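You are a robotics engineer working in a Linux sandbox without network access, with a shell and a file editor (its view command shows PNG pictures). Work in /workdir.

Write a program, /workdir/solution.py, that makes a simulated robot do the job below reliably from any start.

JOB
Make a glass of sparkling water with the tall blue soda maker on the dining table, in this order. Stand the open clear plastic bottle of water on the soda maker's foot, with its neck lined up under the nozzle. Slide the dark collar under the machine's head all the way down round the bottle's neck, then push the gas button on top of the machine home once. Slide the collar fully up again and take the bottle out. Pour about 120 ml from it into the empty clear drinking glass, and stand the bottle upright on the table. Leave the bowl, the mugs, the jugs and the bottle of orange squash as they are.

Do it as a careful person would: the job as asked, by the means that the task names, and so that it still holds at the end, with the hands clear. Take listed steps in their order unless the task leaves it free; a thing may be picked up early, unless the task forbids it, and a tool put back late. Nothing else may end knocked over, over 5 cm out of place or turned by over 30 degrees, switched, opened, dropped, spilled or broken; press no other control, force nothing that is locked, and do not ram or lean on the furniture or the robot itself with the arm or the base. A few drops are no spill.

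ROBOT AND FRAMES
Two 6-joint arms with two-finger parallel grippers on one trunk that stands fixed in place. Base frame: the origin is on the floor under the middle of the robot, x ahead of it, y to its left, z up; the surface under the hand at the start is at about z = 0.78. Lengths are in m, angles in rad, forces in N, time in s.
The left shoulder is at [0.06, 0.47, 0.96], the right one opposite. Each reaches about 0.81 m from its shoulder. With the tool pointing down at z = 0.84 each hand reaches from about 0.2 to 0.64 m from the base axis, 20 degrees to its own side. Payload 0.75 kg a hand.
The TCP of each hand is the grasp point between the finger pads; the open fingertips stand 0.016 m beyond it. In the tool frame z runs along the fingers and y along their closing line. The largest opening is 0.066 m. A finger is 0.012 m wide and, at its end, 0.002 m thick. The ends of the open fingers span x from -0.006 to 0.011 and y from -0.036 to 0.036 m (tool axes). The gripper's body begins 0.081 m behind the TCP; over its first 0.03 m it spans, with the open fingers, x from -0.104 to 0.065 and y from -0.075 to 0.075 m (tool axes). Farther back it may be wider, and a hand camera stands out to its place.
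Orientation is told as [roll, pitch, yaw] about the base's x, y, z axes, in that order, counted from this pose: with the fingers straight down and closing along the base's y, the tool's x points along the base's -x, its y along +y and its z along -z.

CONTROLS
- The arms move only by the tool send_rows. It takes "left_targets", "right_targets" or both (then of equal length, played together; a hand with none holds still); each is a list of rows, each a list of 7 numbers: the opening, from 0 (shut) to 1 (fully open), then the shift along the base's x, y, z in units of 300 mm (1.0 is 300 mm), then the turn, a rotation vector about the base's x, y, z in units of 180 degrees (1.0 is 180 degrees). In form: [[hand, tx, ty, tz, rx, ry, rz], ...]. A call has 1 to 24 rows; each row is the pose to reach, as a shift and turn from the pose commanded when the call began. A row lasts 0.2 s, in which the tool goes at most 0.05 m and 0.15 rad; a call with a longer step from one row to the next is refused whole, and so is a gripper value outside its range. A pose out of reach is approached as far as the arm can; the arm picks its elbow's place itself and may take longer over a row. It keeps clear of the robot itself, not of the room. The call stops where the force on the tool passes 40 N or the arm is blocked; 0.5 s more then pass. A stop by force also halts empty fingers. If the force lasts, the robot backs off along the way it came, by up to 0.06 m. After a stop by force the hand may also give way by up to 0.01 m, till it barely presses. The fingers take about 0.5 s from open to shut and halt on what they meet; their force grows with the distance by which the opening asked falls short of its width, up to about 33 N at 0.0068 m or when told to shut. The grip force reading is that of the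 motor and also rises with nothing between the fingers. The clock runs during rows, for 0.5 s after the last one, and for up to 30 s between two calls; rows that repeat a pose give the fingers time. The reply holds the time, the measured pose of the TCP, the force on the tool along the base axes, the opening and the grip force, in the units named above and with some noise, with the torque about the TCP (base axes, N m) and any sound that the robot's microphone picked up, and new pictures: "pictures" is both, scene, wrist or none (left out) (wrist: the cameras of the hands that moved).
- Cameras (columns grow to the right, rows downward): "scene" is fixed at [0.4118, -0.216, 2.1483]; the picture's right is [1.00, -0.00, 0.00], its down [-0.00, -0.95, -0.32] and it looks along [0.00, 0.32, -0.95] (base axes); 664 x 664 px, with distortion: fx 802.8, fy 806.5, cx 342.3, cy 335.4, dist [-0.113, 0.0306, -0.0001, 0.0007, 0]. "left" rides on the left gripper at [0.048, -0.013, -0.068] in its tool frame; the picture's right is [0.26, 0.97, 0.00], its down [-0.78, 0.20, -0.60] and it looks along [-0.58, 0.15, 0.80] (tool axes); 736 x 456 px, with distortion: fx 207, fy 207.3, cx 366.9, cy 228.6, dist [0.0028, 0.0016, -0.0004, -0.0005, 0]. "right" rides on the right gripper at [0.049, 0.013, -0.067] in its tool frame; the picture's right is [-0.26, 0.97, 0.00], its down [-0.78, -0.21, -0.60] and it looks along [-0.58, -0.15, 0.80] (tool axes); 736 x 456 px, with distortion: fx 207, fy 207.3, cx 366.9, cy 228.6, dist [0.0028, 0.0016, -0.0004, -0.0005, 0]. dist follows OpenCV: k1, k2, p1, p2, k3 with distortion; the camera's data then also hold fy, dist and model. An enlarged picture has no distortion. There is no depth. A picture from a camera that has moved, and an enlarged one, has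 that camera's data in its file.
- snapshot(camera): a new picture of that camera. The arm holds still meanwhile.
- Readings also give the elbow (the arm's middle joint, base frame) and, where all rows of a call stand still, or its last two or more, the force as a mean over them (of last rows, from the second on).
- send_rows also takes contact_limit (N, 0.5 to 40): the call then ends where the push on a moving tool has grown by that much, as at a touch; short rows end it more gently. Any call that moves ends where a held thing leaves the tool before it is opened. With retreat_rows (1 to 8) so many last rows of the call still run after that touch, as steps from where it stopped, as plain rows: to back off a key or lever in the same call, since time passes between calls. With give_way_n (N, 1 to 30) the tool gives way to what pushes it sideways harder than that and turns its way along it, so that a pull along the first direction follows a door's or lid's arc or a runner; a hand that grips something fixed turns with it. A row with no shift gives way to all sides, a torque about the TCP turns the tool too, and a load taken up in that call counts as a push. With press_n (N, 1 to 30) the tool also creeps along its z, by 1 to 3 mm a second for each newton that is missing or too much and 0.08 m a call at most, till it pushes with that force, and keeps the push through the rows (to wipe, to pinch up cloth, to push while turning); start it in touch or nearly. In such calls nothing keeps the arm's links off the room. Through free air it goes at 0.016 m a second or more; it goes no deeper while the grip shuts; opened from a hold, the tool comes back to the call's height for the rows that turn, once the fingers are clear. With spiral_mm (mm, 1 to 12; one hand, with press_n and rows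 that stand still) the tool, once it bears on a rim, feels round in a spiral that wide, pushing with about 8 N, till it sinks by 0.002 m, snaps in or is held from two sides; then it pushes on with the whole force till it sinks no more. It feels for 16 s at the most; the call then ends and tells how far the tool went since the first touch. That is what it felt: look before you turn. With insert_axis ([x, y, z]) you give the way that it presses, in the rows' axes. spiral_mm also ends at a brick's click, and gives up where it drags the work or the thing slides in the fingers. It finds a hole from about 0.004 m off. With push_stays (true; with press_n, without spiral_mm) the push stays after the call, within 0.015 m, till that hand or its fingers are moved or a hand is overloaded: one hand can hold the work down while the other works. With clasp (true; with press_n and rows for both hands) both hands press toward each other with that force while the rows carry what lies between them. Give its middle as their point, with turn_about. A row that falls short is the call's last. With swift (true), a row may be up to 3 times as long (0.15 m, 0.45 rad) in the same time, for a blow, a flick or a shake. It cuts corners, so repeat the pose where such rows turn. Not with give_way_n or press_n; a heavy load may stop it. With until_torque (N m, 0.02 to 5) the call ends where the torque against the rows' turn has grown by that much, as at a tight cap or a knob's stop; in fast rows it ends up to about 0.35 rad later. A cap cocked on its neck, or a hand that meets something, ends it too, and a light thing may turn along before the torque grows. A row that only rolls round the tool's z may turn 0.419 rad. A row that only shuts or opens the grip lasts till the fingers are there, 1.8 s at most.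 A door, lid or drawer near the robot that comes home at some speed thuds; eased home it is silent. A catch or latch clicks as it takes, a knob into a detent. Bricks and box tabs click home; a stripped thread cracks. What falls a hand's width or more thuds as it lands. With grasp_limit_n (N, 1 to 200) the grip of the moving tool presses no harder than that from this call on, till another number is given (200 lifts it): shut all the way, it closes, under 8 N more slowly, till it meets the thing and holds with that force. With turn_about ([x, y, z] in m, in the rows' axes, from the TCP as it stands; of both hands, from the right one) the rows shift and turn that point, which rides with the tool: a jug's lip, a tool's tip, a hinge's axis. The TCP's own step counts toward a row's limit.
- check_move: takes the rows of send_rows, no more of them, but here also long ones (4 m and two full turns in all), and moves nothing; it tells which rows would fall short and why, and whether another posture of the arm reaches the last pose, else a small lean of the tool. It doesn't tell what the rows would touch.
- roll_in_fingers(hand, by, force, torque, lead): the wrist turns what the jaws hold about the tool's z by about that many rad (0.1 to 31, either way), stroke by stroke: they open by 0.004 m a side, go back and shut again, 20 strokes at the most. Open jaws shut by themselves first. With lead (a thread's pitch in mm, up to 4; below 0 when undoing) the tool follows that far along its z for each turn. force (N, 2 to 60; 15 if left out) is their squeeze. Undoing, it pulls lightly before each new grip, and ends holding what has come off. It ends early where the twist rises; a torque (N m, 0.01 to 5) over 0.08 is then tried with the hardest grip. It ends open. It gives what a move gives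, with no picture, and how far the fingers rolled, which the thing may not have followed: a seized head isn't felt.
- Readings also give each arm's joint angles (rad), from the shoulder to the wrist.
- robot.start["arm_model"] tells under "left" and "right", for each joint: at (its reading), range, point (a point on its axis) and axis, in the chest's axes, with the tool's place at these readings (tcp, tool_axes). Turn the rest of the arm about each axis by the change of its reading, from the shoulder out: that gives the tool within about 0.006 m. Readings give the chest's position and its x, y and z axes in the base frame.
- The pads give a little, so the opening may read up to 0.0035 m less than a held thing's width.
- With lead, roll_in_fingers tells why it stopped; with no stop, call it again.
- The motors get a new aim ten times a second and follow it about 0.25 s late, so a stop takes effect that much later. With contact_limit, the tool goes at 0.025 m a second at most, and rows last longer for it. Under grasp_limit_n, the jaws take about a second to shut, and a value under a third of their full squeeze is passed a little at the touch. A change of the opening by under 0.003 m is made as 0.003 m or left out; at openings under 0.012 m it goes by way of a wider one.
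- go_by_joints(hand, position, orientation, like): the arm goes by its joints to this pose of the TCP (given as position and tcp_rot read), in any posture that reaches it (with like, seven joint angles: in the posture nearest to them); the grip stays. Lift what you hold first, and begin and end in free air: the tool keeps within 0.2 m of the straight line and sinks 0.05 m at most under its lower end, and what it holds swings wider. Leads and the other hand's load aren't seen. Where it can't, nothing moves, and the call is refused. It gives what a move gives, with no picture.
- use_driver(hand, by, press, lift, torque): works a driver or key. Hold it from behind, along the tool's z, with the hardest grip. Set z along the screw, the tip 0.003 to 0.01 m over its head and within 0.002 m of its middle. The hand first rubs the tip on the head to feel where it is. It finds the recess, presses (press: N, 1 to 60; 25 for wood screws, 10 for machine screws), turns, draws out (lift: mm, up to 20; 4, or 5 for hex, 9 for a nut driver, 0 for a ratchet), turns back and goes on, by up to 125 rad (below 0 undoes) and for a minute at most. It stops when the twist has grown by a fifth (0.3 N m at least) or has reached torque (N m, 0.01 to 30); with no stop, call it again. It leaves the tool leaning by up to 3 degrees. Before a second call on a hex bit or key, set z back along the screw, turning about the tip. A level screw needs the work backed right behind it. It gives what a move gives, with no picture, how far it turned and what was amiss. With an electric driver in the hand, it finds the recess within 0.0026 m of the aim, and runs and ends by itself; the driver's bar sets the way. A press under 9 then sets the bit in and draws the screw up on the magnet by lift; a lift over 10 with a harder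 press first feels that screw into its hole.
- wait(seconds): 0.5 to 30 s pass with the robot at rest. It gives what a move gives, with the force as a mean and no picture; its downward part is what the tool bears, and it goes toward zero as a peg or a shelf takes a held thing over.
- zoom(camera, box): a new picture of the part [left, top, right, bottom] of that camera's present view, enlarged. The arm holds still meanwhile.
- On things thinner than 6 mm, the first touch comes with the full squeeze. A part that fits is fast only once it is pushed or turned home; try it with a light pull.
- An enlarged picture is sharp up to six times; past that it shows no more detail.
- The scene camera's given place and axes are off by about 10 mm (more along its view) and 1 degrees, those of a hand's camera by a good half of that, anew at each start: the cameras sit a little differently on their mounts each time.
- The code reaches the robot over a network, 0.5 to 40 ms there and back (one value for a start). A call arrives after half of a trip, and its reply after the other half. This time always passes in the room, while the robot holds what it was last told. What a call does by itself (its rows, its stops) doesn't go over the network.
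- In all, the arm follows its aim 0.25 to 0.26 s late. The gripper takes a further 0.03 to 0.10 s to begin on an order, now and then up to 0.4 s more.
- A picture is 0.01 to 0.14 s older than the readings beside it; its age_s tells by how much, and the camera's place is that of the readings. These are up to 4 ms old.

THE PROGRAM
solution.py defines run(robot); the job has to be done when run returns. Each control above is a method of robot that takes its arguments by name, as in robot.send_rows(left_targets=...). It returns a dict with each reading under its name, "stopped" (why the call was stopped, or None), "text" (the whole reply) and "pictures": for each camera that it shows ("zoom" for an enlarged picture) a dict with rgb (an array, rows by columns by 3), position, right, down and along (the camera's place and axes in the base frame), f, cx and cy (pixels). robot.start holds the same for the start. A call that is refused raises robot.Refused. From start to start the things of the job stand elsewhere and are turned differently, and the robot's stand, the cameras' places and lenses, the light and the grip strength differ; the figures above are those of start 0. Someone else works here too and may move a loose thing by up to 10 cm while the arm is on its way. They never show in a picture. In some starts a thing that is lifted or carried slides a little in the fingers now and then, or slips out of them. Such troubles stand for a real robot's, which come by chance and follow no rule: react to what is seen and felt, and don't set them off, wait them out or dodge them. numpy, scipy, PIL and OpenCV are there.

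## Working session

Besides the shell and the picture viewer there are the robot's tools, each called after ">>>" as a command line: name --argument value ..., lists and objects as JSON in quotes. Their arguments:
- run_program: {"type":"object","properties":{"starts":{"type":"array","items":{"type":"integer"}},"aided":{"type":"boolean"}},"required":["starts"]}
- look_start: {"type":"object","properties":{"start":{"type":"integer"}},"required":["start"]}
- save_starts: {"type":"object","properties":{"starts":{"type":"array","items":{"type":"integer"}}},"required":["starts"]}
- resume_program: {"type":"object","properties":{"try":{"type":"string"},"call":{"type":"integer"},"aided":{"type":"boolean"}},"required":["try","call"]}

Start 0 reads:
clock: 0.0
left_position: [0.3006, 0.4703, 1.1574]
left_tcp_rot: [-0.002, 0.009, -0.001]
left_ft_force: [0.2, -0.5, 0.9]
left_ft_torque: [-0.01, 0.01, 0.02]
left_opening: 0.066
left_grasp_force: 0.1
left_joint angles: [-0.002, -0.335, 0.0, 1.587, 0.002, 1.901, -0.003]
left_elbow: [0.018, 0.47, 1.263]
right_position: [0.3002, -0.4699, 1.1585]
right_tcp_rot: [-0.001, 0.005, 0.003]
right_ft_force: [-0.3, 0.2, -0.4]
right_ft_torque: [0.0, 0.05, -0.03]
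right_opening: 0.066
right_grasp_force: 0.0
right_joint angles: [0.002, -0.337, 0.0, 1.585, -0.002, 1.901, -0.003]
right_elbow: [0.0168, -0.47, 1.2632]
chest position: [0.0001, 0.0002, 0.96]
chest axes: [[1.0, 0.0, 0.0], [0.0, 1.0, 0.0], [0.0, 0.0, 1.0]]
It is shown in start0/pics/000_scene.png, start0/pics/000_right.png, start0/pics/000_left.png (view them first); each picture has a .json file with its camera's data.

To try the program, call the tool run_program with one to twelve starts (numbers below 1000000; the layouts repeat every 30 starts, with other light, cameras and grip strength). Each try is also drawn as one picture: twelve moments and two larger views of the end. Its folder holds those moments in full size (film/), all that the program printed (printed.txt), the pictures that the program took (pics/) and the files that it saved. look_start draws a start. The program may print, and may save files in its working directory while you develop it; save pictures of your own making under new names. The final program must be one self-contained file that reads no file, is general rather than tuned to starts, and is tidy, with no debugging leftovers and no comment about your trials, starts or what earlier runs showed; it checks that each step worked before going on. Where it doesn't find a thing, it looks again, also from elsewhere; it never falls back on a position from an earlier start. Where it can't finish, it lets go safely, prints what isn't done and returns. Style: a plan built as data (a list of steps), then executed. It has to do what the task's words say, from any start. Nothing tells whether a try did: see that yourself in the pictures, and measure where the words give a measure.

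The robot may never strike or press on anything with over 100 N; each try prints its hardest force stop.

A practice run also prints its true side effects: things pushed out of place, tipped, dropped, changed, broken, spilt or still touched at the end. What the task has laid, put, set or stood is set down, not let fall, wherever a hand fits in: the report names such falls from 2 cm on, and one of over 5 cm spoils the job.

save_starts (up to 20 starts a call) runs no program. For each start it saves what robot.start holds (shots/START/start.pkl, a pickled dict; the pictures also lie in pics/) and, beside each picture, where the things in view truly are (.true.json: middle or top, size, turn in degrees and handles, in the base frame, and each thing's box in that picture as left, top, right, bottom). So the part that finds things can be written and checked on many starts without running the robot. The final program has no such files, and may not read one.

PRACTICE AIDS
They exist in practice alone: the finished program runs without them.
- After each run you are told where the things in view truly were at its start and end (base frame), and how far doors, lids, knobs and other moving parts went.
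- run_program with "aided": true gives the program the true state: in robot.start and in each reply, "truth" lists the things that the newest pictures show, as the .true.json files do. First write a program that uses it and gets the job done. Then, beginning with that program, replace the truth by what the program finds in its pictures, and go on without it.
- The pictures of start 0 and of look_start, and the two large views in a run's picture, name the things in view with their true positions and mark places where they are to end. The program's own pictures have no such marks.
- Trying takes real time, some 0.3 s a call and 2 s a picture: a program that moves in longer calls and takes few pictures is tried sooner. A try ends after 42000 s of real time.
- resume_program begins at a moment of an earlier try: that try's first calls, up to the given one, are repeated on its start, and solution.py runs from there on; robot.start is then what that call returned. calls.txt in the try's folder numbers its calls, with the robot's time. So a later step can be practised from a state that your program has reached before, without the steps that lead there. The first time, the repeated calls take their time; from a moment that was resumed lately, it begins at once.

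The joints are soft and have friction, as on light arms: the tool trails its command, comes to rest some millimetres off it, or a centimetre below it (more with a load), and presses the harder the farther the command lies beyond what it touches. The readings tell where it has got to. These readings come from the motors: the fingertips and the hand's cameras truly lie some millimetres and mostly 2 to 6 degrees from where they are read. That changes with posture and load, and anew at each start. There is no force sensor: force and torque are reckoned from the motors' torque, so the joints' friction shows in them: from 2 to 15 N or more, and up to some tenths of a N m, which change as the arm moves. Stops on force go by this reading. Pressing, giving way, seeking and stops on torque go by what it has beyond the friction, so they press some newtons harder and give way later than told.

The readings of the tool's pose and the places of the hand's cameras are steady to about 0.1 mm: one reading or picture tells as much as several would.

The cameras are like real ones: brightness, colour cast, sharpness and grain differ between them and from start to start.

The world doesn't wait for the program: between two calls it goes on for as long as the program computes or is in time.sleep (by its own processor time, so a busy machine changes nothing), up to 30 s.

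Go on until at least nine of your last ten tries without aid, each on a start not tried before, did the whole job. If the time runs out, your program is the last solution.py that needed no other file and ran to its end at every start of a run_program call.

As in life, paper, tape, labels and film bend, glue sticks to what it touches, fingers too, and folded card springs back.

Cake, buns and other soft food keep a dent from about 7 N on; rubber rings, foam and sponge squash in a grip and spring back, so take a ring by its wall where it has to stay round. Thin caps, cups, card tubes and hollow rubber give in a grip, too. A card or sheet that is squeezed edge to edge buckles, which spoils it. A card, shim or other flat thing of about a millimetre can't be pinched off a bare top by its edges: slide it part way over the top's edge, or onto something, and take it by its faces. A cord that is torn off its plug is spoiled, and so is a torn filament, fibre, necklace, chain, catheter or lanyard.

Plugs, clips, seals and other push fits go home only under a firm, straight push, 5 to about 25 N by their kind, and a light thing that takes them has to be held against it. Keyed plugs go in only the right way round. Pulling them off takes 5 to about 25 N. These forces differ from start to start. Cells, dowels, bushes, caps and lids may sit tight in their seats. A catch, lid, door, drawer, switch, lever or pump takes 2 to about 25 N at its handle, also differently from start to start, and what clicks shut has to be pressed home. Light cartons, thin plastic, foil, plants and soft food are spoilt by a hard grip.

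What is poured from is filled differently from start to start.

```bash
cd /workdir; ls -laR . | head -50; nproc; free -g; python3 -c "import sys; print(sys.version)"; pip list 2>/dev/null
```

```text
.:
total 16
drwxr-xr-x  4 agent agent 4096 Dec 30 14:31 .
drwxr-xr-x 22 root  root  4096 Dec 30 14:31 ..
drwxr-xr-x  2 agent agent 4096 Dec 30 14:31 pics
drwxr-xr-x  3 agent agent 4096 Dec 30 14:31 start0

./pics:
total 8
drwxr-xr-x 2 agent agent 4096 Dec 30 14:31 .
drwxr-xr-x 4 agent agent 4096 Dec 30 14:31 ..

./start0:
total 12
drwxr-xr-x 3 agent agent 4096 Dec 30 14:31 .
drwxr-xr-x 4 agent agent 4096 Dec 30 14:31 ..
drwxr-xr-x 2 agent agent 4096 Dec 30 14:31 pics

./start0/pics:
total 1416
drwxr-xr-x 2 agent agent   4096 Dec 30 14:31 .
drwxr-xr-x 3 agent agent   4096 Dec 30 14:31 ..
-rw-r--r-- 1 agent agent    274 Jan  1  1970 000_left.json
-rw-r--r-- 1 agent agent 443057 Jan  1  1970 000_left.png
-rw-r--r-- 1 agent agent    278 Jan  1  1970 000_right.json
-rw-r--r-- 1 agent agent 498193 Jan  1  1970 000_right.png
-rw-r--r-- 1 agent agent    273 Jan  1  1970 000_scene.json
-rw-r--r-- 1 agent agent 482720 Jan  1  1970 000_scene.png
2
               total        used        free      shared  buff/cache   available
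Mem:               3           0           3           0           0           3
Swap:              0           0           0
3.13.15 (main, Aug  5 2026, 12:25:43) [GCC 15.3.0]
```

View /workdir/start0/pics/000_scene.png

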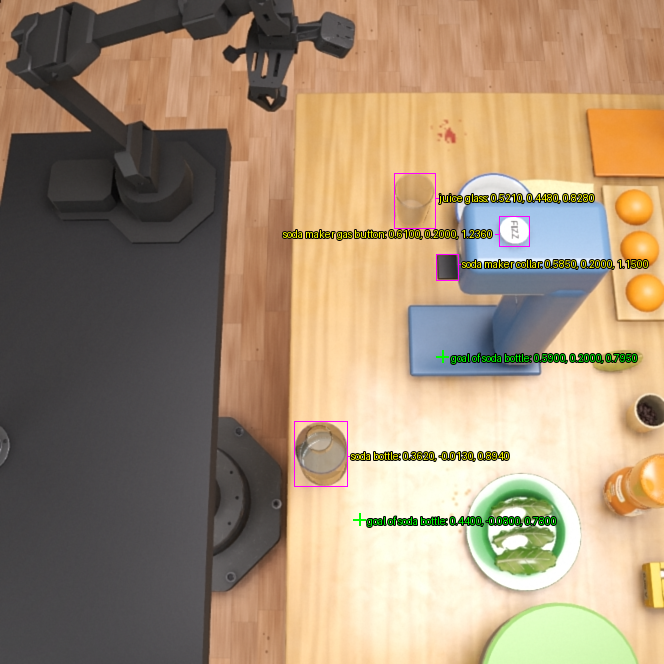

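View /workdir/start0/pics/000_right.png

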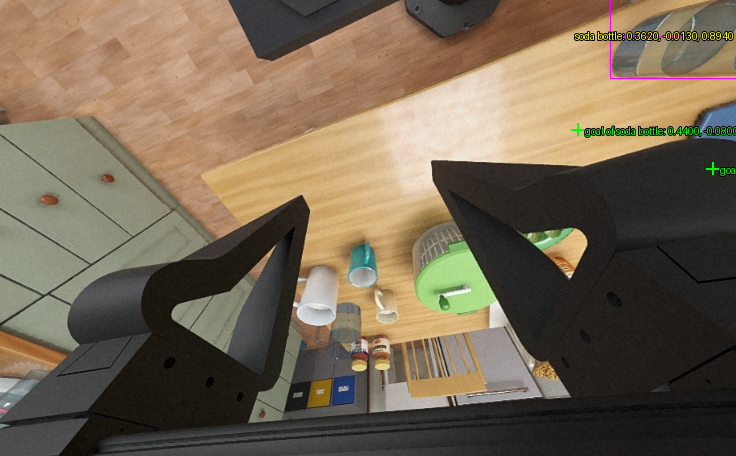

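View /workdir/start0/pics/000_left.png

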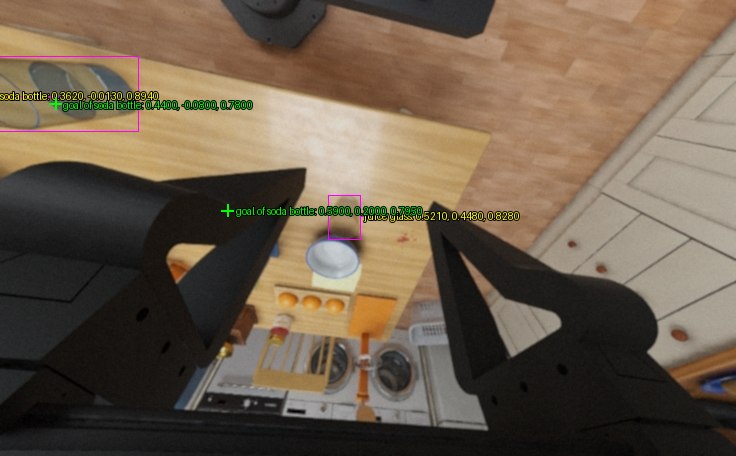

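>>> save_starts --starts '[0,1,2,3,4,5,6,7,8,9,10,11,12,13,14,15,16,17,18,19]'

```text
shots/0: start.pkl, pics/000_scene.true.json, pics/000_right.true.json, pics/000_left.true.json
shots/1: start.pkl, pics/000_scene.true.json, pics/000_right.true.json, pics/000_left.true.json
shots/2: start.pkl, pics/000_scene.true.json, pics/000_right.true.json, pics/000_left.true.json
shots/3: start.pkl, pics/000_scene.true.json, pics/000_right.true.json, pics/000_left.true.json
shots/4: start.pkl, pics/000_scene.true.json, pics/000_right.true.json, pics/000_left.true.json
shots/5: start.pkl, pics/000_scene.true.json, pics/000_right.true.json, pics/000_left.true.json
shots/6: start.pkl, pics/000_scene.true.json, pics/000_right.true.json, pics/000_left.true.json
shots/7: start.pkl, pics/000_scene.true.json, pics/000_right.true.json, pics/000_left.true.json
shots/8: start.pkl, pics/000_scene.true.json, pics/000_right.true.json, pics/000_left.true.json
shots/9: start.pkl, pics/000_scene.true.json, pics/000_right.true.json, pics/000_left.true.json
shots/10: start.pkl, pics/000_scene.true.json, pics/000_right.true.json, pics/000_left.true.json
shots/11: start.pkl, pics/000_scene.true.json, pics/000_right.true.json, pics/000_left.true.json
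shots/12: start.pkl, pics/000_scene.true.json, pics/000_right.true.json, pics/000_left.true.json
shots/13: start.pkl, pics/000_scene.true.json, pics/000_right.true.json, pics/000_left.true.json
shots/14: start.pkl, pics/000_scene.true.json, pics/000_right.true.json, pics/000_left.true.json
shots/15: start.pkl, pics/000_scene.true.json, pics/000_right.true.json, pics/000_left.true.json
shots/16: start.pkl, pics/000_scene.true.json, pics/000_right.true.json, pics/000_left.true.json
shots/17: start.pkl, pics/000_scene.true.json, pics/000_right.true.json, pics/000_left.true.json
shots/18: start.pkl, pics/000_scene.true.json, pics/000_right.true.json, pics/000_left.true.json
shots/19: start.pkl, pics/000_scene.true.json, pics/000_right.true.json, pics/000_left.true.json
```

```bash
cd /workdir; cat start0/pics/*.json; echo; ls -R shots | head -30; python3 -c "
import numpy, scipy, cv2, PIL
print(numpy.__version__, scipy.__version__, cv2.__version__, PIL.__version__)
"; python3 -c "import matplotlib; print(matplotlib.__version__)"; python3 -c "import torch"; python3 -c "import sklearn"; which gcc cc g++
```

```text
{"position": [0.254, 0.4582, 1.2264], "right": [-0.2525, 0.9676, 0.0012], "down": [0.7807, 0.203, 0.591], "along": [0.5716, 0.1502, -0.8067], "f": 207.0, "cx": 366.9, "cy": 228.6, "fy": 207.3, "dist": [0.0028, 0.0016, -0.0004, -0.0005, 0], "model": "radial", "age_s": 0.024}{"position": [0.2518, -0.4569, 1.2258], "right": [0.2545, 0.9671, -0.003], "down": [0.7789, -0.2031, 0.5933], "along": [0.5731, -0.1532, -0.805], "f": 207.0, "cx": 366.9, "cy": 228.6, "fy": 207.3, "dist": [0.0028, 0.0016, -0.0004, -0.0005, 0], "model": "radial", "age_s": 0.047}{"position": [0.4118, -0.216, 2.1483], "right": [1.0, -0.0041, 0.0], "down": [-0.0039, -0.9478, -0.3189], "along": [0.0013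, 0.3189, -0.9478], "f": 802.8, "cx": 342.3, "cy": 335.4, "fy": 806.5, "dist": [-0.113, 0.0306, -0.0001, 0.0007, 0], "model": "radial", "age_s": 0.103}
shots:
0
1
10
11
12
13
14
15
16
17
18
19
2
3
4
5
6
7
8
9

shots/0:
pics
start.pkl

shots/0/pics:
000_left.json
000_left.png
000_left.true.json
2.3.5 1.16.1 4.12.0 12.3.0Traceback (most recent call last):
  File "<string>", line 1, in <module>
    import matplotlib; print(matplotlib.__version__)
    ^^^^^^^^^^^^^^^^^
ModuleNotFoundError: No module named 'matplotlib'
Traceback (most recent call last):
  File "<string>", line 1, in <module>
    import torch
ModuleNotFoundError: No module named 'torch'
Traceback (most recent call last):
  File "<string>", line 1, in <module>
    import sklearn
ModuleNotFoundError: No module named 'sklearn'
which: no gcc in (/usr/local/sbin:/usr/local/bin:/usr/sbin:/usr/bin:/sbin:/bin)
which: no cc in (/usr/local/sbin:/usr/local/bin:/usr/sbin:/usr/bin:/sbin:/bin)
which: no g++ in (/usr/local/sbin:/usr/local/bin:/usr/sbin:/usr/bin:/sbin:/bin)
```

```bash
cd /workdir; cat shots/0/pics/000_scene.true.json; echo; cat shots/0/pics/000_left.true.json; echo; python3 -c "
import pickle
d=pickle.load(open('shots/0/start.pkl','rb'))
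for k,v in d.items():
    if k=='pictures':
        for c,p in v.items():
            print(c,{a:(b if a!='rgb' else b.shape) for a,b in p.items()})
    else: print(k,':',v)
"
```

```text
{"time_s": 0.0, "things": [{"name": "soda bottle", "centre": [0.362, -0.013, 0.894], "size": [0.08, 0.078, 0.228], "yaw": 2.0, "tilt": 0, "foot_top_z": [0.78, 1.008], "box": [294, 421, 347, 486]}, {"name": "soda maker's seat", "top": [0.59, 0.2, 0.795], "size": [0.084, 0.084], "yaw": -90.0}, {"name": "soda maker collar", "centre": [0.585, 0.2, 1.15], "handles": [[0.538, 0.2, 1.122]], "moves": "slides", "axis": [0.0, 0.0, -1.0], "now": 0.0006, "shut_open": [0.0, 0.095], "box": [436, 254, 458, 280]}, {"name": "soda maker gas button", "centre": [0.61, 0.2, 1.236], "handles": [[0.61, 0.2, 1.239]], "moves": "slides", "axis": [0.0, 0.0, -1.0], "now": -0.0, "shut_open": [0.0, 0.004], "box": [499, 216, 529, 246]}, {"name": "juice glass", "centre": [0.521, 0.448, 0.828], "size": [0.07, 0.068, 0.095], "yaw": 114.0, "tilt": 0, "foot_top_z": [0.78, 0.875], "box": [394, 173, 435, 228]}, {"name": "dining table", "top": [0.44, -0.08, 0.78], "size": [1.4, 0.24], "yaw": 90.0}]}
{"time_s": 0.0, "things": [{"name": "soda bottle", "centre": [0.362, -0.013, 0.894], "size": [0.08, 0.078, 0.228], "yaw": 2.0, "tilt": 0, "foot_top_z": [0.78, 1.008], "box": [-16, 56, 138, 131]}, {"name": "soda maker's seat", "top": [0.59, 0.2, 0.795], "size": [0.084, 0.084], "yaw": -90.0}, {"name": "soda maker collar", "centre": [0.585, 0.2, 1.15], "handles": [[0.538, 0.2, 1.122]], "moves": "slides", "axis": [0.0, 0.0, -1.0], "now": 0.0006, "shut_open": [0.0, 0.095]}, {"name": "soda maker gas button", "centre": [0.61, 0.2, 1.236], "handles": [[0.61, 0.2, 1.239]], "moves": "slides", "axis": [0.0, 0.0, -1.0], "now": -0.0, "shut_open":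 [0.0, 0.004]}, {"name": "juice glass", "centre": [0.521, 0.448, 0.828], "size": [0.07, 0.068, 0.095], "yaw": 114.0, "tilt": 0, "foot_top_z": [0.78, 0.875], "box": [328, 195, 360, 239]}, {"name": "dining table", "top": [0.44, -0.08, 0.78], "size": [1.4, 0.24], "yaw": 90.0}]}
stopped : None
text : clock: 0.0
left_position: [0.3006, 0.4703, 1.1574]
left_tcp_rot: [-0.002, 0.009, -0.001]
left_ft_force: [0.2, -0.5, 0.9]
left_ft_torque: [-0.01, 0.01, 0.02]
left_opening: 0.066
left_grasp_force: 0.1
left_joint angles: [-0.002, -0.335, 0.0, 1.587, 0.002, 1.901, -0.003]
left_elbow: [0.018, 0.47, 1.263]
right_position: [0.3002, -0.4699, 1.1585]
right_tcp_rot: [-0.001, 0.005, 0.003]
right_ft_force: [-0.3, 0.2, -0.4]
right_ft_torque: [0.0, 0.05, -0.03]
right_opening: 0.066
right_grasp_force: 0.0
right_joint angles: [0.002, -0.337, 0.0, 1.585, -0.002, 1.901, -0.003]
right_elbow: [0.0168, -0.47, 1.2632]
chest position: [0.0001, 0.0002, 0.96]
chest axes: [[1.0, 0.0, 0.0], [0.0, 1.0, 0.0], [0.0, 0.0, 1.0]]
clock : 0.0
left_position : [0.3006, 0.4703, 1.1574]
left_tcp_rot : [-0.002, 0.009, -0.001]
left_ft_force : [0.2, -0.5, 0.9]
left_ft_torque : [-0.01, 0.01, 0.02]
left_opening : 0.066
left_grasp_force : 0.1
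left_joint angles : [-0.002, -0.335, 0.0, 1.587, 0.002, 1.901, -0.003]
left_elbow : [0.018, 0.47, 1.263]
right_position : [0.3002, -0.4699, 1.1585]
right_tcp_rot : [-0.001, 0.005, 0.003]
right_ft_force : [-0.3, 0.2, -0.4]
right_ft_torque : [0.0, 0.05, -0.03]
right_opening : 0.066
right_grasp_force : 0.0
right_joint angles : [0.002, -0.337, 0.0, 1.585, -0.002, 1.901, -0.003]
right_elbow : [0.0168, -0.47, 1.2632]
chest position : [0.0001, 0.0002, 0.96]
chest axes : [[1.0, 0.0, 0.0], [0.0, 1.0, 0.0], [0.0, 0.0, 1.0]]
scene {'position': array([ 0.4118, -0.216 ,  2.1483]), 'right': array([ 1.    , -0.0041,  0.    ]), 'down': array([-0.0039, -0.9478, -0.3189]), 'along': array([ 0.0013,  0.3189, -0.9478]), 'f': 802.8, 'cx': 342.3, 'cy': 335.4, 'fy': 806.5, 'dist': array([-1.13e-01,  3.06e-02, -1.00e-04,  7.00e-04,  0.00e+00]), 'model': 'radial', 'age_s': 0.103, 'rgb': (664, 664, 3)}
right {'position': array([ 0.2518, -0.4569,  1.2258]), 'right': array([ 0.2545,  0.9671, -0.003 ]), 'down': array([ 0.7789, -0.2031,  0.5933]), 'along': array([ 0.5731, -0.1532, -0.805 ]), 'f': 207.0, 'cx': 366.9, 'cy': 228.6, 'fy': 207.3, 'dist': array([ 0.0028,  0.0016, -0.0004, -0.0005,  0.    ]), 'model': 'radial', 'age_s': 0.047, 'rgb': (456, 736, 3)}
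left {'position': array([0.254 , 0.4582, 1.2264]), 'right': array([-0.2525,  0.9676,  0.0012]), 'down': array([0.7807, 0.203 , 0.591 ]), 'along': array([ 0.5716,  0.1502, -0.8067]), 'f': 207.0, 'cx': 366.9, 'cy': 228.6, 'fy': 207.3, 'dist': array([ 0.0028,  0.0016, -0.0004, -0.0005,  0.    ]), 'model': 'radial', 'age_s': 0.024, 'rgb': (456, 736, 3)}
arm_model : {'left': {'at': [-0.00157, -0.3351, 0.0, 1.58581, 0.00087, 1.89997, -0.00419], 'range': [[-3.05433, 3.05433], [-1.81514, 1.22173], [0.0, 0.0], [0.03491, 3.10669], [-3.05433, 3.05433], [-1.8326, 2.19911], [-3.05433, 3.05433]], 'point': [[0.06, 0.47, -0.048], [0.06, 0.47, 0.0], [0.06, 0.47, 0.0], [0.0176, 0.4699, 0.3029], [0.2074, 0.4702, 0.3658], [0.3023, 0.4704, 0.3973], [0.3014, 0.4703, 0.2925]], 'axis': [[0.0, 0.0, -1.0], [-0.0016, 1.0, 0.0], [0.0, 0.0, 0.0], [-0.0016, 1.0, 0.0], [-0.9492, -0.0015, -0.3146], [-0.0013, 1.0, -0.0008], [0.0091, 0.0009, 1.0]], 'slides': [False, False, False, False, False, False, False], 'tcp': [0.3006, 0.4702, 0.1975], 'tool_axes': [[-1.0, 0.0021, 0.0083], [0.0021, 1.0, -0.0009], [-0.0083, -0.0009, -1.0]]}, 'right': {'at': [0.00157, -0.33685, 0.0, 1.58424, -0.00175, 1.90066, -0.00314], 'range': [[-3.05433, 3.05433], [-1.81514, 1.22173], [0.0, 0.0], [0.03491, 3.10669], [-3.05433, 3.05433], [-1.8326, 2.19911], [-3.05433, 3.05433]], 'point': [[0.06, -0.47, -0.0481], [0.06, -0.47, 0.0], [0.06, -0.47, 0.0], [0.017, -0.4701, 0.3028], [0.2067, -0.4698, 0.3664], [0.3015, -0.4696, 0.3982], [0.3008, -0.4698, 0.2935]], 'axis': [[0.0, 0.0, 1.0], [-0.0015, 1.0, 0.0], [0.0, 0.0, 0.0], [-0.0015, 1.0, 0.0], [0.9481, 0.0014, 0.3179], [-0.0009, 1.0, -0.0017], [-0.0063, -0.0017, -1.0]], 'slides': [False, False, False, False, False, False, False], 'tcp': [0.3003, -0.47, 0.1985], 'tool_axes': [[-1.0, -0.0032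, 0.0055], [-0.0032, 1.0, -0.0017], [-0.0055, -0.0017, -1.0]]}}
```

>>> save_starts --starts '[20,21,22,23,24,25,26,27,28,29,30,31,32,33,34,35,36,37,38,39]'

```text
shots/20: start.pkl, pics/000_scene.true.json, pics/000_right.true.json, pics/000_left.true.json
shots/21: start.pkl, pics/000_scene.true.json, pics/000_right.true.json, pics/000_left.true.json
shots/22: start.pkl, pics/000_scene.true.json, pics/000_right.true.json, pics/000_left.true.json
shots/23: start.pkl, pics/000_scene.true.json, pics/000_right.true.json, pics/000_left.true.json
shots/24: start.pkl, pics/000_scene.true.json, pics/000_right.true.json, pics/000_left.true.json
shots/25: start.pkl, pics/000_scene.true.json, pics/000_right.true.json, pics/000_left.true.json
shots/26: start.pkl, pics/000_scene.true.json, pics/000_right.true.json, pics/000_left.true.json
shots/27: start.pkl, pics/000_scene.true.json, pics/000_right.true.json, pics/000_left.true.json
shots/28: start.pkl, pics/000_scene.true.json, pics/000_right.true.json, pics/000_left.true.json
shots/29: start.pkl, pics/000_scene.true.json, pics/000_right.true.json, pics/000_left.true.json
shots/30: start.pkl, pics/000_scene.true.json, pics/000_right.true.json, pics/000_left.true.json
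shots/31: start.pkl, pics/000_scene.true.json, pics/000_right.true.json, pics/000_left.true.json
shots/32: start.pkl, pics/000_scene.true.json, pics/000_right.true.json, pics/000_left.true.json
shots/33: start.pkl, pics/000_scene.true.json, pics/000_right.true.json, pics/000_left.true.json
shots/34: start.pkl, pics/000_scene.true.json, pics/000_right.true.json, pics/000_left.true.json
shots/35: start.pkl, pics/000_scene.true.json, pics/000_right.true.json, pics/000_left.true.json
shots/36: start.pkl, pics/000_scene.true.json, pics/000_right.true.json, pics/000_left.true.json
shots/37: start.pkl, pics/000_scene.true.json, pics/000_right.true.json, pics/000_left.true.json
shots/38: start.pkl, pics/000_scene.true.json, pics/000_right.true.json, pics/000_left.true.json
shots/39: start.pkl, pics/000_scene.true.json, pics/000_right.true.json, pics/000_left.true.json
```

```bash
cd /workdir; mkdir -p tools view; cat > tools/summ.py <<'E'
import json,pickle,sys
import numpy as np
for s in range(40):
    t=json.load(open(f'shots/{s}/pics/000_scene.true.json'))['things']
    d=pickle.load(open(f'shots/{s}/start.pkl','rb'))
    T={x['name']:x for x in t}
    for c in('left','right'):
        for x in json.load(open(f'shots/{s}/pics/000_{c}.true.json'))['things']:
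            T.setdefault(x['name'],x)
    b=T.get('soda bottle',{}); g=T.get('juice glass',{}); se=T.get("soda maker's seat",{}); c=T.get('soda maker collar',{}); bu=T.get('soda maker gas button',{})
    print(s,'B',b.get('centre'),b.get('size'),'G',g.get('centre'),g.get('size'),'S',se.get('top'),se.get('yaw'),'C',c.get('centre'),c.get('handles'),c.get('shut_open'),'Bu',bu.get('handles'),'T',T.get('dining table',{}).get('top'), [k for k in T if k not in('soda bottle','juice glass',"soda maker's seat",'soda maker collar','soda maker gas button','dining table')])
for s in range(40):
    d=pickle.load(open(f'shots/{s}/start.pkl','rb'))
    p=d['pictures']['scene']
    print(s,p['position'],p['along'],p['f'],d['left_position'],d['right_position'],d['chest position'],d['pictures']['left']['f'],d['pictures']['right']['f'])
E
python3 tools/summ.py
cat > tools/mont.py <<'E'
import sys,cv2,numpy as np
def mont(ims,cols,scale=1.0,labels=None):
    ims=[cv2.resize(i,None,fx=scale,fy=scale,interpolation=cv2.INTER_AREA if scale<1 else cv2.INTER_CUBIC) for i in ims]
    h=max(i.shape[0] for i in ims); w=max(i.shape[1] for i in ims)
    rows=(len(ims)+cols-1)//cols
    o=np.zeros((rows*h,cols*w,3),np.uint8)
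    for k,i in enumerate(ims):
        r,c=divmod(k,cols); o[r*h:r*h+i.shape[0],c*w:c*w+i.shape[1]]=i
        if labels: 
            cv2.putText(o,str(labels[k]),(c*w+4,r*h+16),0,0.55,(0,0,0),3);cv2.putText(o,str(labels[k]),(c*w+4,r*h+16),0,0.55,(0,255,255),1)
    return o
if __name__=='__main__':
    out,cols,scale=sys.argv[1],int(sys.argv[2]),float(sys.argv[3])
    fs=sys.argv[4:]
    cv2.imwrite(out,mont([cv2.imread(f) for f in fs],cols,scale,[f[-28:] for f in fs]))
E
python3 - <<'E'
import sys; sys.path.insert(0,'tools')
from mont import *
import pickle
for k in range(3):
    ims=[pickle.load(open(f'shots/{s}/start.pkl','rb'))['pictures']['scene']['rgb'][:,:,::-1] for s in range(12*k,12*k+12)]
    cv2.imwrite(f'view/scenes{k}.png',mont(ims,4,0.7,list(range(12*k,12*k+12))))
E
```

```text
0 B [0.362, -0.013, 0.894] [0.08, 0.078, 0.228] G [0.521, 0.448, 0.828] [0.07, 0.068, 0.095] S [0.59, 0.2, 0.795] -90.0 C [0.585, 0.2, 1.15] [[0.538, 0.2, 1.122]] [0.0, 0.095] Bu [[0.61, 0.2, 1.239]] T [0.44, -0.08, 0.78] []
1 B [0.35, 0.02, 0.894] [0.08, 0.078, 0.228] G [0.437, 0.345, 0.828] [0.07, 0.068, 0.095] S [0.59, 0.2, 0.795] -90.0 C [0.585, 0.2, 1.15] [[0.538, 0.2, 1.122]] [0.0, 0.095] Bu [[0.61, 0.2, 1.239]] T [0.44, -0.08, 0.78] []
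2 B [0.355, 0.042, 0.894] [0.08, 0.078, 0.228] G [0.338, 0.342, 0.828] [0.07, 0.068, 0.095] S [0.59, 0.2, 0.795] -90.0 C [0.585, 0.2, 1.15] [[0.538, 0.2, 1.122]] [0.0, 0.095] Bu [[0.61, 0.2, 1.239]] T [0.44, -0.08, 0.78] []
3 B [0.402, 0.005, 0.894] [0.08, 0.078, 0.228] G [0.382, 0.353, 0.828] [0.07, 0.068, 0.095] S [0.59, 0.2, 0.795] -90.0 C [0.585, 0.2, 1.15] [[0.538, 0.2, 1.122]] [0.0, 0.095] Bu [[0.61, 0.2, 1.239]] T [0.44, -0.08, 0.78] []
4 B [0.399, 0.123, 0.894] [0.08, 0.078, 0.228] G [0.494, 0.386, 0.828] [0.07, 0.068, 0.095] S [0.59, 0.2, 0.795] -90.0 C [0.585, 0.2, 1.15] [[0.538, 0.2, 1.122]] [0.0, 0.095] Bu [[0.61, 0.2, 1.239]] T [0.44, -0.08, 0.78] []
5 B [0.415, 0.088, 0.894] [0.08, 0.078, 0.228] G [0.361, 0.302, 0.828] [0.07, 0.068, 0.095] S [0.59, 0.2, 0.795] -90.0 C [0.585, 0.2, 1.15] [[0.538, 0.2, 1.122]] [0.0, 0.095] Bu [[0.61, 0.2, 1.239]] T [0.44, -0.08, 0.78] []
6 B [0.526, -0.095, 0.894] [0.08, 0.078, 0.228] G [0.391, 0.236, 0.828] [0.07, 0.068, 0.095] S [0.59, 0.2, 0.795] -90.0 C [0.585, 0.2, 1.15] [[0.538, 0.2, 1.122]] [0.0, 0.095] Bu [[0.61, 0.2, 1.239]] T [0.44, -0.08, 0.78] []
7 B [0.39, -0.097, 0.894] [0.08, 0.078, 0.228] G [0.336, 0.462, 0.828] [0.07, 0.068, 0.095] S [0.59, 0.2, 0.795] -90.0 C [0.585, 0.2, 1.15] [[0.538, 0.2, 1.122]] [0.0, 0.095] Bu [[0.61, 0.2, 1.239]] T [0.44, -0.08, 0.78] []
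8 B [0.47, 0.021, 0.894] [0.08, 0.078, 0.228] G [0.335, 0.461, 0.828] [0.07, 0.068, 0.095] S [0.59, 0.2, 0.795] -90.0 C [0.585, 0.2, 1.15] [[0.538, 0.2, 1.122]] [0.0, 0.095] Bu [[0.61, 0.2, 1.239]] T [0.44, -0.08, 0.78] []
9 B [0.471, -0.087, 0.894] [0.08, 0.078, 0.228] G [0.392, 0.394, 0.828] [0.07, 0.068, 0.095] S [0.59, 0.2, 0.795] -90.0 C [0.585, 0.2, 1.15] [[0.538, 0.2, 1.122]] [0.0, 0.095] Bu [[0.61, 0.2, 1.239]] T [0.44, -0.08, 0.78] []
10 B [0.495, -0.121, 0.894] [0.08, 0.078, 0.228] G [0.444, 0.412, 0.828] [0.07, 0.068, 0.095] S [0.59, 0.2, 0.795] -90.0 C [0.585, 0.2, 1.15] [[0.538, 0.2, 1.122]] [0.0, 0.095] Bu [[0.61, 0.2, 1.239]] T [0.44, -0.08, 0.78] []
11 B [0.462, -0.025, 0.894] [0.08, 0.078, 0.228] G [0.424, 0.411, 0.828] [0.07, 0.068, 0.095] S [0.59, 0.2, 0.795] -90.0 C [0.585, 0.2, 1.15] [[0.538, 0.2, 1.122]] [0.0, 0.095] Bu [[0.61, 0.2, 1.239]] T [0.44, -0.08, 0.78] []
12 B [0.527, 0.092, 0.894] [0.08, 0.078, 0.228] G [0.413, 0.396, 0.828] [0.07, 0.068, 0.095] S [0.59, 0.25, 0.795] -90.0 C [0.585, 0.25, 1.15] [[0.538, 0.25, 1.122]] [0.0, 0.095] Bu [[0.61, 0.25, 1.239]] T [0.44, -0.03, 0.78] ['soda maker']
13 B [0.4, 0.077, 0.894] [0.08, 0.078, 0.228] G [0.35, 0.435, 0.828] [0.07, 0.068, 0.095] S [0.59, 0.2, 0.795] -90.0 C [0.585, 0.2, 1.15] [[0.538, 0.2, 1.122]] [0.0, 0.095] Bu [[0.61, 0.2, 1.239]] T [0.44, -0.08, 0.78] []
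14 B [0.381, 0.001, 0.894] [0.08, 0.078, 0.228] G [0.343, 0.259, 0.828] [0.07, 0.068, 0.095] S [0.59, 0.2, 0.795] -90.0 C [0.585, 0.2, 1.15] [[0.538, 0.2, 1.122]] [0.0, 0.095] Bu [[0.61, 0.2, 1.239]] T [0.44, -0.08, 0.78] []
15 B [0.346, 0.047, 0.894] [0.08, 0.078, 0.228] G [0.326, 0.349, 0.828] [0.07, 0.068, 0.095] S [0.59, 0.25, 0.795] -90.0 C [0.585, 0.25, 1.15] [[0.538, 0.25, 1.122]] [0.0, 0.095] Bu [[0.61, 0.25, 1.239]] T [0.44, -0.03, 0.78] []
16 B [0.434, -0.045, 0.894] [0.08, 0.078, 0.228] G [0.407, 0.322, 0.828] [0.07, 0.068, 0.095] S [0.59, 0.3, 0.795] -90.0 C [0.585, 0.3, 1.15] [[0.538, 0.3, 1.122]] [0.0, 0.095] Bu [[0.61, 0.3, 1.239]] T [0.44, 0.02, 0.78] ['soda maker']
17 B [0.375, 0.045, 0.894] [0.08, 0.078, 0.228] G [0.431, 0.339, 0.828] [0.07, 0.068, 0.095] S [0.59, 0.3, 0.795] -90.0 C [0.585, 0.3, 1.15] [[0.538, 0.3, 1.122]] [0.0, 0.095] Bu [[0.61, 0.3, 1.239]] T [0.44, 0.02, 0.78] ['soda maker']
18 B [0.451, -0.059, 0.894] [0.08, 0.078, 0.228] G [0.378, 0.376, 0.828] [0.07, 0.068, 0.095] S [0.59, 0.2, 0.795] -90.0 C [0.585, 0.2, 1.15] [[0.538, 0.2, 1.122]] [0.0, 0.095] Bu [[0.61, 0.2, 1.239]] T [0.44, -0.08, 0.78] []
19 B [0.368, -0.103, 0.894] [0.08, 0.078, 0.228] G [0.528, 0.429, 0.828] [0.07, 0.068, 0.095] S [0.59, 0.2, 0.795] -90.0 C [0.585, 0.2, 1.15] [[0.538, 0.2, 1.122]] [0.0, 0.095] Bu [[0.61, 0.2, 1.239]] T [0.44, -0.08, 0.78] []
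20 B [0.344, 0.104, 0.894] [0.08, 0.078, 0.228] G [0.492, 0.397, 0.828] [0.07, 0.068, 0.095] S [0.59, 0.2, 0.795] -90.0 C [0.585, 0.2, 1.15] [[0.538, 0.2, 1.122]] [0.0, 0.095] Bu [[0.61, 0.2, 1.239]] T [0.44, -0.08, 0.78] []
21 B [0.538, 0.042, 0.894] [0.08, 0.078, 0.228] G [0.525, 0.362, 0.828] [0.07, 0.068, 0.095] S [0.59, 0.2, 0.795] -90.0 C [0.585, 0.2, 1.15] [[0.538, 0.2, 1.122]] [0.0, 0.095] Bu [[0.61, 0.2, 1.239]] T [0.44, -0.08, 0.78] []
22 B [0.528, -0.012, 0.894] [0.08, 0.078, 0.228] G [0.435, 0.329, 0.828] [0.07, 0.068, 0.095] S [0.59, 0.2, 0.795] -90.0 C [0.585, 0.2, 1.15] [[0.538, 0.2, 1.122]] [0.0, 0.095] Bu [[0.61, 0.2, 1.239]] T [0.44, -0.08, 0.78] []
23 B [0.354, 0.065, 0.894] [0.08, 0.078, 0.228] G [0.446, 0.415, 0.828] [0.07, 0.068, 0.095] S [0.59, 0.25, 0.795] -90.0 C [0.585, 0.25, 1.15] [[0.538, 0.25, 1.122]] [0.0, 0.095] Bu [[0.61, 0.25, 1.239]] T [0.44, -0.03, 0.78] ['soda maker']
24 B [0.407, 0.026, 0.894] [0.08, 0.078, 0.228] G [0.516, 0.399, 0.828] [0.07, 0.068, 0.095] S [0.59, 0.2, 0.795] -90.0 C [0.585, 0.2, 1.15] [[0.538, 0.2, 1.122]] [0.0, 0.095] Bu [[0.61, 0.2, 1.239]] T [0.44, -0.08, 0.78] []
25 B [0.392, 0.071, 0.894] [0.08, 0.078, 0.228] G [0.484, 0.333, 0.828] [0.07, 0.068, 0.095] S [0.59, 0.2, 0.795] -90.0 C [0.585, 0.2, 1.15] [[0.538, 0.2, 1.122]] [0.0, 0.095] Bu [[0.61, 0.2, 1.239]] T [0.44, -0.08, 0.78] []
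26 B [0.481, -0.097, 0.894] [0.08, 0.078, 0.228] G [0.479, 0.324, 0.828] [0.07, 0.068, 0.095] S [0.59, 0.2, 0.795] -90.0 C [0.585, 0.2, 1.15] [[0.538, 0.2, 1.122]] [0.0, 0.095] Bu [[0.61, 0.2, 1.239]] T [0.44, -0.08, 0.78] []
27 B [0.355, 0.085, 0.894] [0.08, 0.078, 0.228] G [0.453, 0.443, 0.828] [0.07, 0.068, 0.095] S [0.59, 0.2, 0.795] -90.0 C [0.585, 0.2, 1.15] [[0.538, 0.2, 1.122]] [0.0, 0.095] Bu [[0.61, 0.2, 1.239]] T [0.44, -0.08, 0.78] []
28 B [0.517, 0.034, 0.894] [0.08, 0.078, 0.228] G [0.445, 0.352, 0.828] [0.07, 0.068, 0.095] S [0.59, 0.2, 0.795] -90.0 C [0.585, 0.2, 1.15] [[0.538, 0.2, 1.122]] [0.0, 0.095] Bu [[0.61, 0.2, 1.239]] T [0.44, -0.08, 0.78] []
29 B [0.425, 0.112, 0.894] [0.08, 0.078, 0.228] G [0.543, 0.393, 0.828] [0.07, 0.068, 0.095] S [0.59, 0.2, 0.795] -90.0 C [0.585, 0.2, 1.15] [[0.538, 0.2, 1.122]] [0.0, 0.095] Bu [[0.61, 0.2, 1.239]] T [0.44, -0.08, 0.78] []
30 B [0.362, -0.013, 0.894] [0.08, 0.078, 0.228] G [0.521, 0.448, 0.828] [0.07, 0.068, 0.095] S [0.59, 0.2, 0.795] -90.0 C [0.585, 0.2, 1.15] [[0.538, 0.2, 1.122]] [0.0, 0.095] Bu [[0.61, 0.2, 1.239]] T [0.44, -0.08, 0.78] []
31 B [0.35, 0.02, 0.894] [0.08, 0.078, 0.228] G [0.437, 0.345, 0.828] [0.07, 0.068, 0.095] S [0.59, 0.2, 0.795] -90.0 C [0.585, 0.2, 1.15] [[0.538, 0.2, 1.122]] [0.0, 0.095] Bu [[0.61, 0.2, 1.239]] T [0.44, -0.08, 0.78] []
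32 B [0.355, 0.042, 0.894] [0.08, 0.078, 0.228] G [0.338, 0.342, 0.828] [0.07, 0.068, 0.095] S [0.59, 0.2, 0.795] -90.0 C [0.585, 0.2, 1.15] [[0.538, 0.2, 1.122]] [0.0, 0.095] Bu [[0.61, 0.2, 1.239]] T [0.44, -0.08, 0.78] []
33 B [0.402, 0.005, 0.894] [0.08, 0.078, 0.228] G [0.382, 0.353, 0.828] [0.07, 0.068, 0.095] S [0.59, 0.2, 0.795] -90.0 C [0.585, 0.2, 1.15] [[0.538, 0.2, 1.122]] [0.0, 0.095] Bu [[0.61, 0.2, 1.239]] T [0.44, -0.08, 0.78] []
34 B [0.399, 0.123, 0.894] [0.08, 0.078, 0.228] G [0.494, 0.386, 0.828] [0.07, 0.068, 0.095] S [0.59, 0.2, 0.795] -90.0 C [0.585, 0.2, 1.15] [[0.538, 0.2, 1.122]] [0.0, 0.095] Bu [[0.61, 0.2, 1.239]] T [0.44, -0.08, 0.78] []
35 B [0.415, 0.088, 0.894] [0.08, 0.078, 0.228] G [0.361, 0.302, 0.828] [0.07, 0.068, 0.095] S [0.59, 0.2, 0.795] -90.0 C [0.585, 0.2, 1.15] [[0.538, 0.2, 1.122]] [0.0, 0.095] Bu [[0.61, 0.2, 1.239]] T [0.44, -0.08, 0.78] []
36 B [0.526, -0.095, 0.894] [0.08, 0.078, 0.228] G [0.391, 0.236, 0.828] [0.07, 0.068, 0.095] S [0.59, 0.2, 0.795] -90.0 C [0.585, 0.2, 1.15] [[0.538, 0.2, 1.122]] [0.0, 0.095] Bu [[0.61, 0.2, 1.239]] T [0.44, -0.08, 0.78] []
37 B [0.39, -0.097, 0.894] [0.08, 0.078, 0.228] G [0.336, 0.462, 0.828] [0.07, 0.068, 0.095] S [0.59, 0.2, 0.795] -90.0 C [0.585, 0.2, 1.15] [[0.538, 0.2, 1.122]] [0.0, 0.095] Bu [[0.61, 0.2, 1.239]] T [0.44, -0.08, 0.78] []
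38 B [0.47, 0.021, 0.894] [0.08, 0.078, 0.228] G [0.335, 0.461, 0.828] [0.07, 0.068, 0.095] S [0.59, 0.2, 0.795] -90.0 C [0.585, 0.2, 1.15] [[0.538, 0.2, 1.122]] [0.0, 0.095] Bu [[0.61, 0.2, 1.239]] T [0.44, -0.08, 0.78] []
39 B [0.471, -0.087, 0.894] [0.08, 0.078, 0.228] G [0.392, 0.394, 0.828] [0.07, 0.068, 0.095] S [0.59, 0.2, 0.795] -90.0 C [0.585, 0.2, 1.15] [[0.538, 0.2, 1.122]] [0.0, 0.095] Bu [[0.61, 0.2, 1.239]] T [0.44, -0.08, 0.78] []
0 [ 0.4118 -0.216   2.1483] [ 0.0013  0.3189 -0.9478] 802.8 [0.3006, 0.4703, 1.1574] [0.3002, -0.4699, 1.1585] [0.0001, 0.0002, 0.96] 207.0 207.0
1 [ 0.3956 -0.1098  2.0851] [ 0.0261  0.2313 -0.9725] 749.3 [0.3005, 0.4698, 1.1578] [0.3007, -0.4703, 1.1582] [0.0001, 0.0, 0.96] 207.0 207.0
2 [0.2807 0.0757 2.0886] [ 0.1649  0.082  -0.9829] 611.5 [0.3001, 0.47, 1.1582] [0.2999, -0.4703, 1.1582] [0.0002, 0.0, 0.9601] 207.0 207.0
3 [ 0.5372 -0.1077  2.0839] [-0.1023  0.2208 -0.9699] 724.9 [0.3004, 0.4706, 1.1584] [0.3005, -0.4696, 1.1581] [-0.0001, -0.0, 0.9598] 207.0 207.0
4 [ 0.3141 -0.0239  2.1259] [ 0.1115  0.1491 -0.9825] 650.5 [0.3007, 0.4704, 1.1583] [0.3005, -0.4701, 1.1585] [-0.0001, -0.0002, 0.9599] 207.0 207.0
5 [0.2952 0.0657 2.0757] [ 0.1968  0.0571 -0.9788] 645.5 [0.3007, 0.4699, 1.1583] [0.3008, -0.4706, 1.1582] [0.0, 0.0, 0.9601] 207.0 207.0
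6 [ 0.435  -0.0793  2.0835] [ 0.0213  0.199  -0.9798] 788.2 [0.3007, 0.4694, 1.1579] [0.3003, -0.4699, 1.159] [-0.0, 0.0001, 0.9601] 207.0 207.0
7 [ 0.3851 -0.2243  2.151 ] [ 0.0401  0.3161 -0.9479] 751.2 [0.3007, 0.4702, 1.1582] [0.3005, -0.4701, 1.1584] [0.0001, -0.0, 0.9601] 207.0 207.0
8 [ 0.5968 -0.1061  2.1617] [-0.2373  0.1057 -0.9657] 548.8 [0.3002, 0.4702, 1.1584] [0.3004, -0.4703, 1.1586] [-0.0, 0.0001, 0.96] 207.0 207.0
9 [ 0.3278 -0.1442  2.1119] [ 0.1217  0.2607 -0.9577] 657.1 [0.3005, 0.4699, 1.158] [0.3008, -0.4703, 1.1584] [0.0001, 0.0001, 0.96] 207.0 207.0
10 [ 0.3395 -0.0725  2.1344] [ 0.1243  0.1714 -0.9773] 656.4 [0.3003, 0.47, 1.1581] [0.3005, -0.47, 1.1589] [0.0, 0.0, 0.9599] 207.0 207.0
11 [ 0.4246 -0.0896  2.1341] [ 0.0324  0.1893 -0.9814] 789.4 [0.3006, 0.4699, 1.1581] [0.3003, -0.4701, 1.1584] [0.0, 0.0001, 0.96] 207.0 207.0
12 [ 0.4857 -0.0851  2.1291] [-0.0416  0.2376 -0.9705] 802.8 [0.3004, 0.4702, 1.1577] [0.3006, -0.47, 1.1582] [-0.0001, 0.0, 0.96] 207.0 207.0
13 [0.3353 0.0412 2.1587] [ 0.0855  0.0493 -0.9951] 625.6 [0.3, 0.47, 1.1578] [0.3004, -0.4697, 1.1584] [0.0001, -0.0001, 0.9599] 207.0 207.0
14 [ 0.3052 -0.0289  2.0783] [ 0.1238  0.1768 -0.9764] 611.8 [0.3004, 0.4697, 1.1583] [0.3004, -0.4699, 1.1583] [-0.0, -0.0001, 0.9599] 207.0 207.0
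15 [0.092  0.1176 2.0593] [ 0.3755  0.0872 -0.9227] 568.0 [0.3004, 0.4703, 1.1582] [0.3004, -0.4702, 1.1587] [0.0001, 0.0001, 0.96] 207.0 207.0
16 [ 0.628  -0.2259  2.0739] [-0.2127  0.2766 -0.9371] 526.3 [0.3001, 0.4699, 1.1579] [0.3005, -0.4703, 1.1583] [0.0001, -0.0001, 0.9601] 207.0 207.0
17 [ 0.2139 -0.0257  2.1152] [ 0.228   0.2275 -0.9467] 588.3 [0.3001, 0.4697, 1.1578] [0.3005, -0.4701, 1.1583] [0.0, 0.0001, 0.96] 207.0 207.0
18 [ 0.3783 -0.2199  2.0915] [ 0.0766  0.3433 -0.9361] 696.6 [0.3005, 0.4703, 1.1581] [0.3004, -0.4702, 1.1584] [-0.0, -0.0, 0.96] 207.0 207.0
19 [ 0.3563 -0.1548  2.1545] [ 0.0683  0.2422 -0.9678] 699.4 [0.3005, 0.4698, 1.1579] [0.3004, -0.4706, 1.1591] [-0.0, -0.0, 0.9601] 207.0 207.0
20 [0.2419 0.0616 2.1303] [ 0.2105  0.0756 -0.9747] 649.7 [0.3006, 0.47, 1.158] [0.3008, -0.4702, 1.1582] [0.0001, 0.0, 0.96] 207.0 207.0
21 [ 0.295  -0.2917  2.0525] [ 0.1635  0.4206 -0.8924] 627.4 [0.2999, 0.4704, 1.158] [0.3007, -0.4699, 1.1582] [-0.0001, 0.0001, 0.9601] 207.0 207.0
22 [ 0.4686 -0.0839  2.0814] [-0.0201  0.2056 -0.9784] 802.8 [0.3004, 0.4702, 1.1584] [0.3004, -0.4695, 1.1584] [0.0, -0.0001, 0.9599] 207.0 207.0
23 [0.2301 0.0555 2.1301] [ 0.2089  0.1274 -0.9696] 614.4 [0.3006, 0.4705, 1.1578] [0.3006, -0.4699, 1.1585] [0.0001, 0.0001, 0.9601] 207.0 207.0
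24 [ 0.6134 -0.1623  2.0971] [-0.2599  0.1954 -0.9456] 523.7 [0.3004, 0.4697, 1.1576] [0.3005, -0.4701, 1.1582] [0.0, -0.0001, 0.96] 207.0 207.0
25 [ 0.3044 -0.0237  2.0793] [ 0.1521  0.1537 -0.9764] 600.2 [0.3003, 0.4698, 1.1579] [0.3004, -0.4696, 1.1584] [0.0, 0.0, 0.9601] 207.0 207.0
26 [ 0.3415 -0.0418  2.0815] [ 0.1546  0.132  -0.9791] 610.0 [0.3004, 0.4706, 1.1577] [0.3006, -0.4704, 1.1583] [0.0, -0.0, 0.9599] 207.0 207.0
27 [0.2177 0.0529 2.1492] [ 0.2256  0.1016 -0.9689] 652.7 [0.3004, 0.4703, 1.1575] [0.3008, -0.4698, 1.1584] [0.0001, -0.0, 0.9598] 207.0 207.0
28 [ 0.5565 -0.115   2.0793] [-0.1267  0.2318 -0.9645] 713.3 [0.3005, 0.4699, 1.158] [0.3006, -0.4702, 1.1586] [-0.0, 0.0, 0.96] 207.0 207.0
29 [ 0.2483 -0.1634  2.1057] [ 0.1854  0.2877 -0.9396] 622.6 [0.3006, 0.4704, 1.158] [0.3005, -0.4704, 1.1586] [-0.0001, 0.0, 0.96] 207.0 207.0
30 [ 0.3078 -0.0274  2.1717] [ 0.1114  0.1485 -0.9826] 676.5 [0.3006, 0.4701, 1.1573] [0.3004, -0.47, 1.1586] [-0.0001, 0.0, 0.96] 207.0 207.0
31 [ 0.319  -0.0392  2.0897] [ 0.1178  0.1691 -0.9785] 625.4 [0.3004, 0.4698, 1.1576] [0.3006, -0.4701, 1.1581] [-0.0001, 0.0, 0.9602] 207.0 207.0
32 [0.0573 0.0466 2.0391] [ 0.3903  0.1702 -0.9048] 559.0 [0.3002, 0.4699, 1.1586] [0.2999, -0.4701, 1.1583] [0.0, 0.0001, 0.9599] 207.0 207.0
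33 [ 0.3362 -0.1263  2.0899] [ 0.1098  0.2502 -0.962 ] 648.6 [0.3005, 0.4706, 1.1583] [0.3003, -0.4697, 1.1581] [-0.0002, -0.0001, 0.9601] 207.0 207.0
34 [ 0.1231 -0.0616  2.0877] [ 0.3316  0.2068 -0.9205] 600.5 [0.3004, 0.4706, 1.1583] [0.3005, -0.4703, 1.1585] [0.0, 0.0001, 0.9599] 207.0 207.0
35 [0.2626 0.0826 2.0697] [ 0.2424 -0.0196 -0.97  ] 712.8 [0.3007, 0.4699, 1.1586] [0.3007, -0.4708, 1.1583] [-0.0001, 0.0001, 0.9601] 207.0 207.0
36 [ 0.5622 -0.2374  2.0434] [-0.1229  0.3349 -0.9342] 747.8 [0.3007, 0.4696, 1.1579] [0.3006, -0.47, 1.1589] [0.0, 0.0, 0.9599] 207.0 207.0
37 [ 0.2957 -0.1884  2.1545] [ 0.1106  0.284  -0.9524] 664.1 [0.3005, 0.4705, 1.1582] [0.3006, -0.47, 1.1585] [0.0001, 0.0, 0.9598] 207.0 207.0
38 [ 0.467  -0.1444  2.1708] [-0.0221  0.2384 -0.9709] 802.8 [0.3003, 0.4703, 1.1583] [0.3004, -0.4702, 1.1588] [0.0001, 0.0001, 0.9599] 207.0 207.0
39 [0.1977 0.0603 2.1002] [ 0.3003  0.0661 -0.9516] 653.8 [0.3006, 0.4699, 1.1578] [0.3007, -0.4704, 1.1585] [-0.0, 0.0001, 0.9601] 207.0 207.0
```

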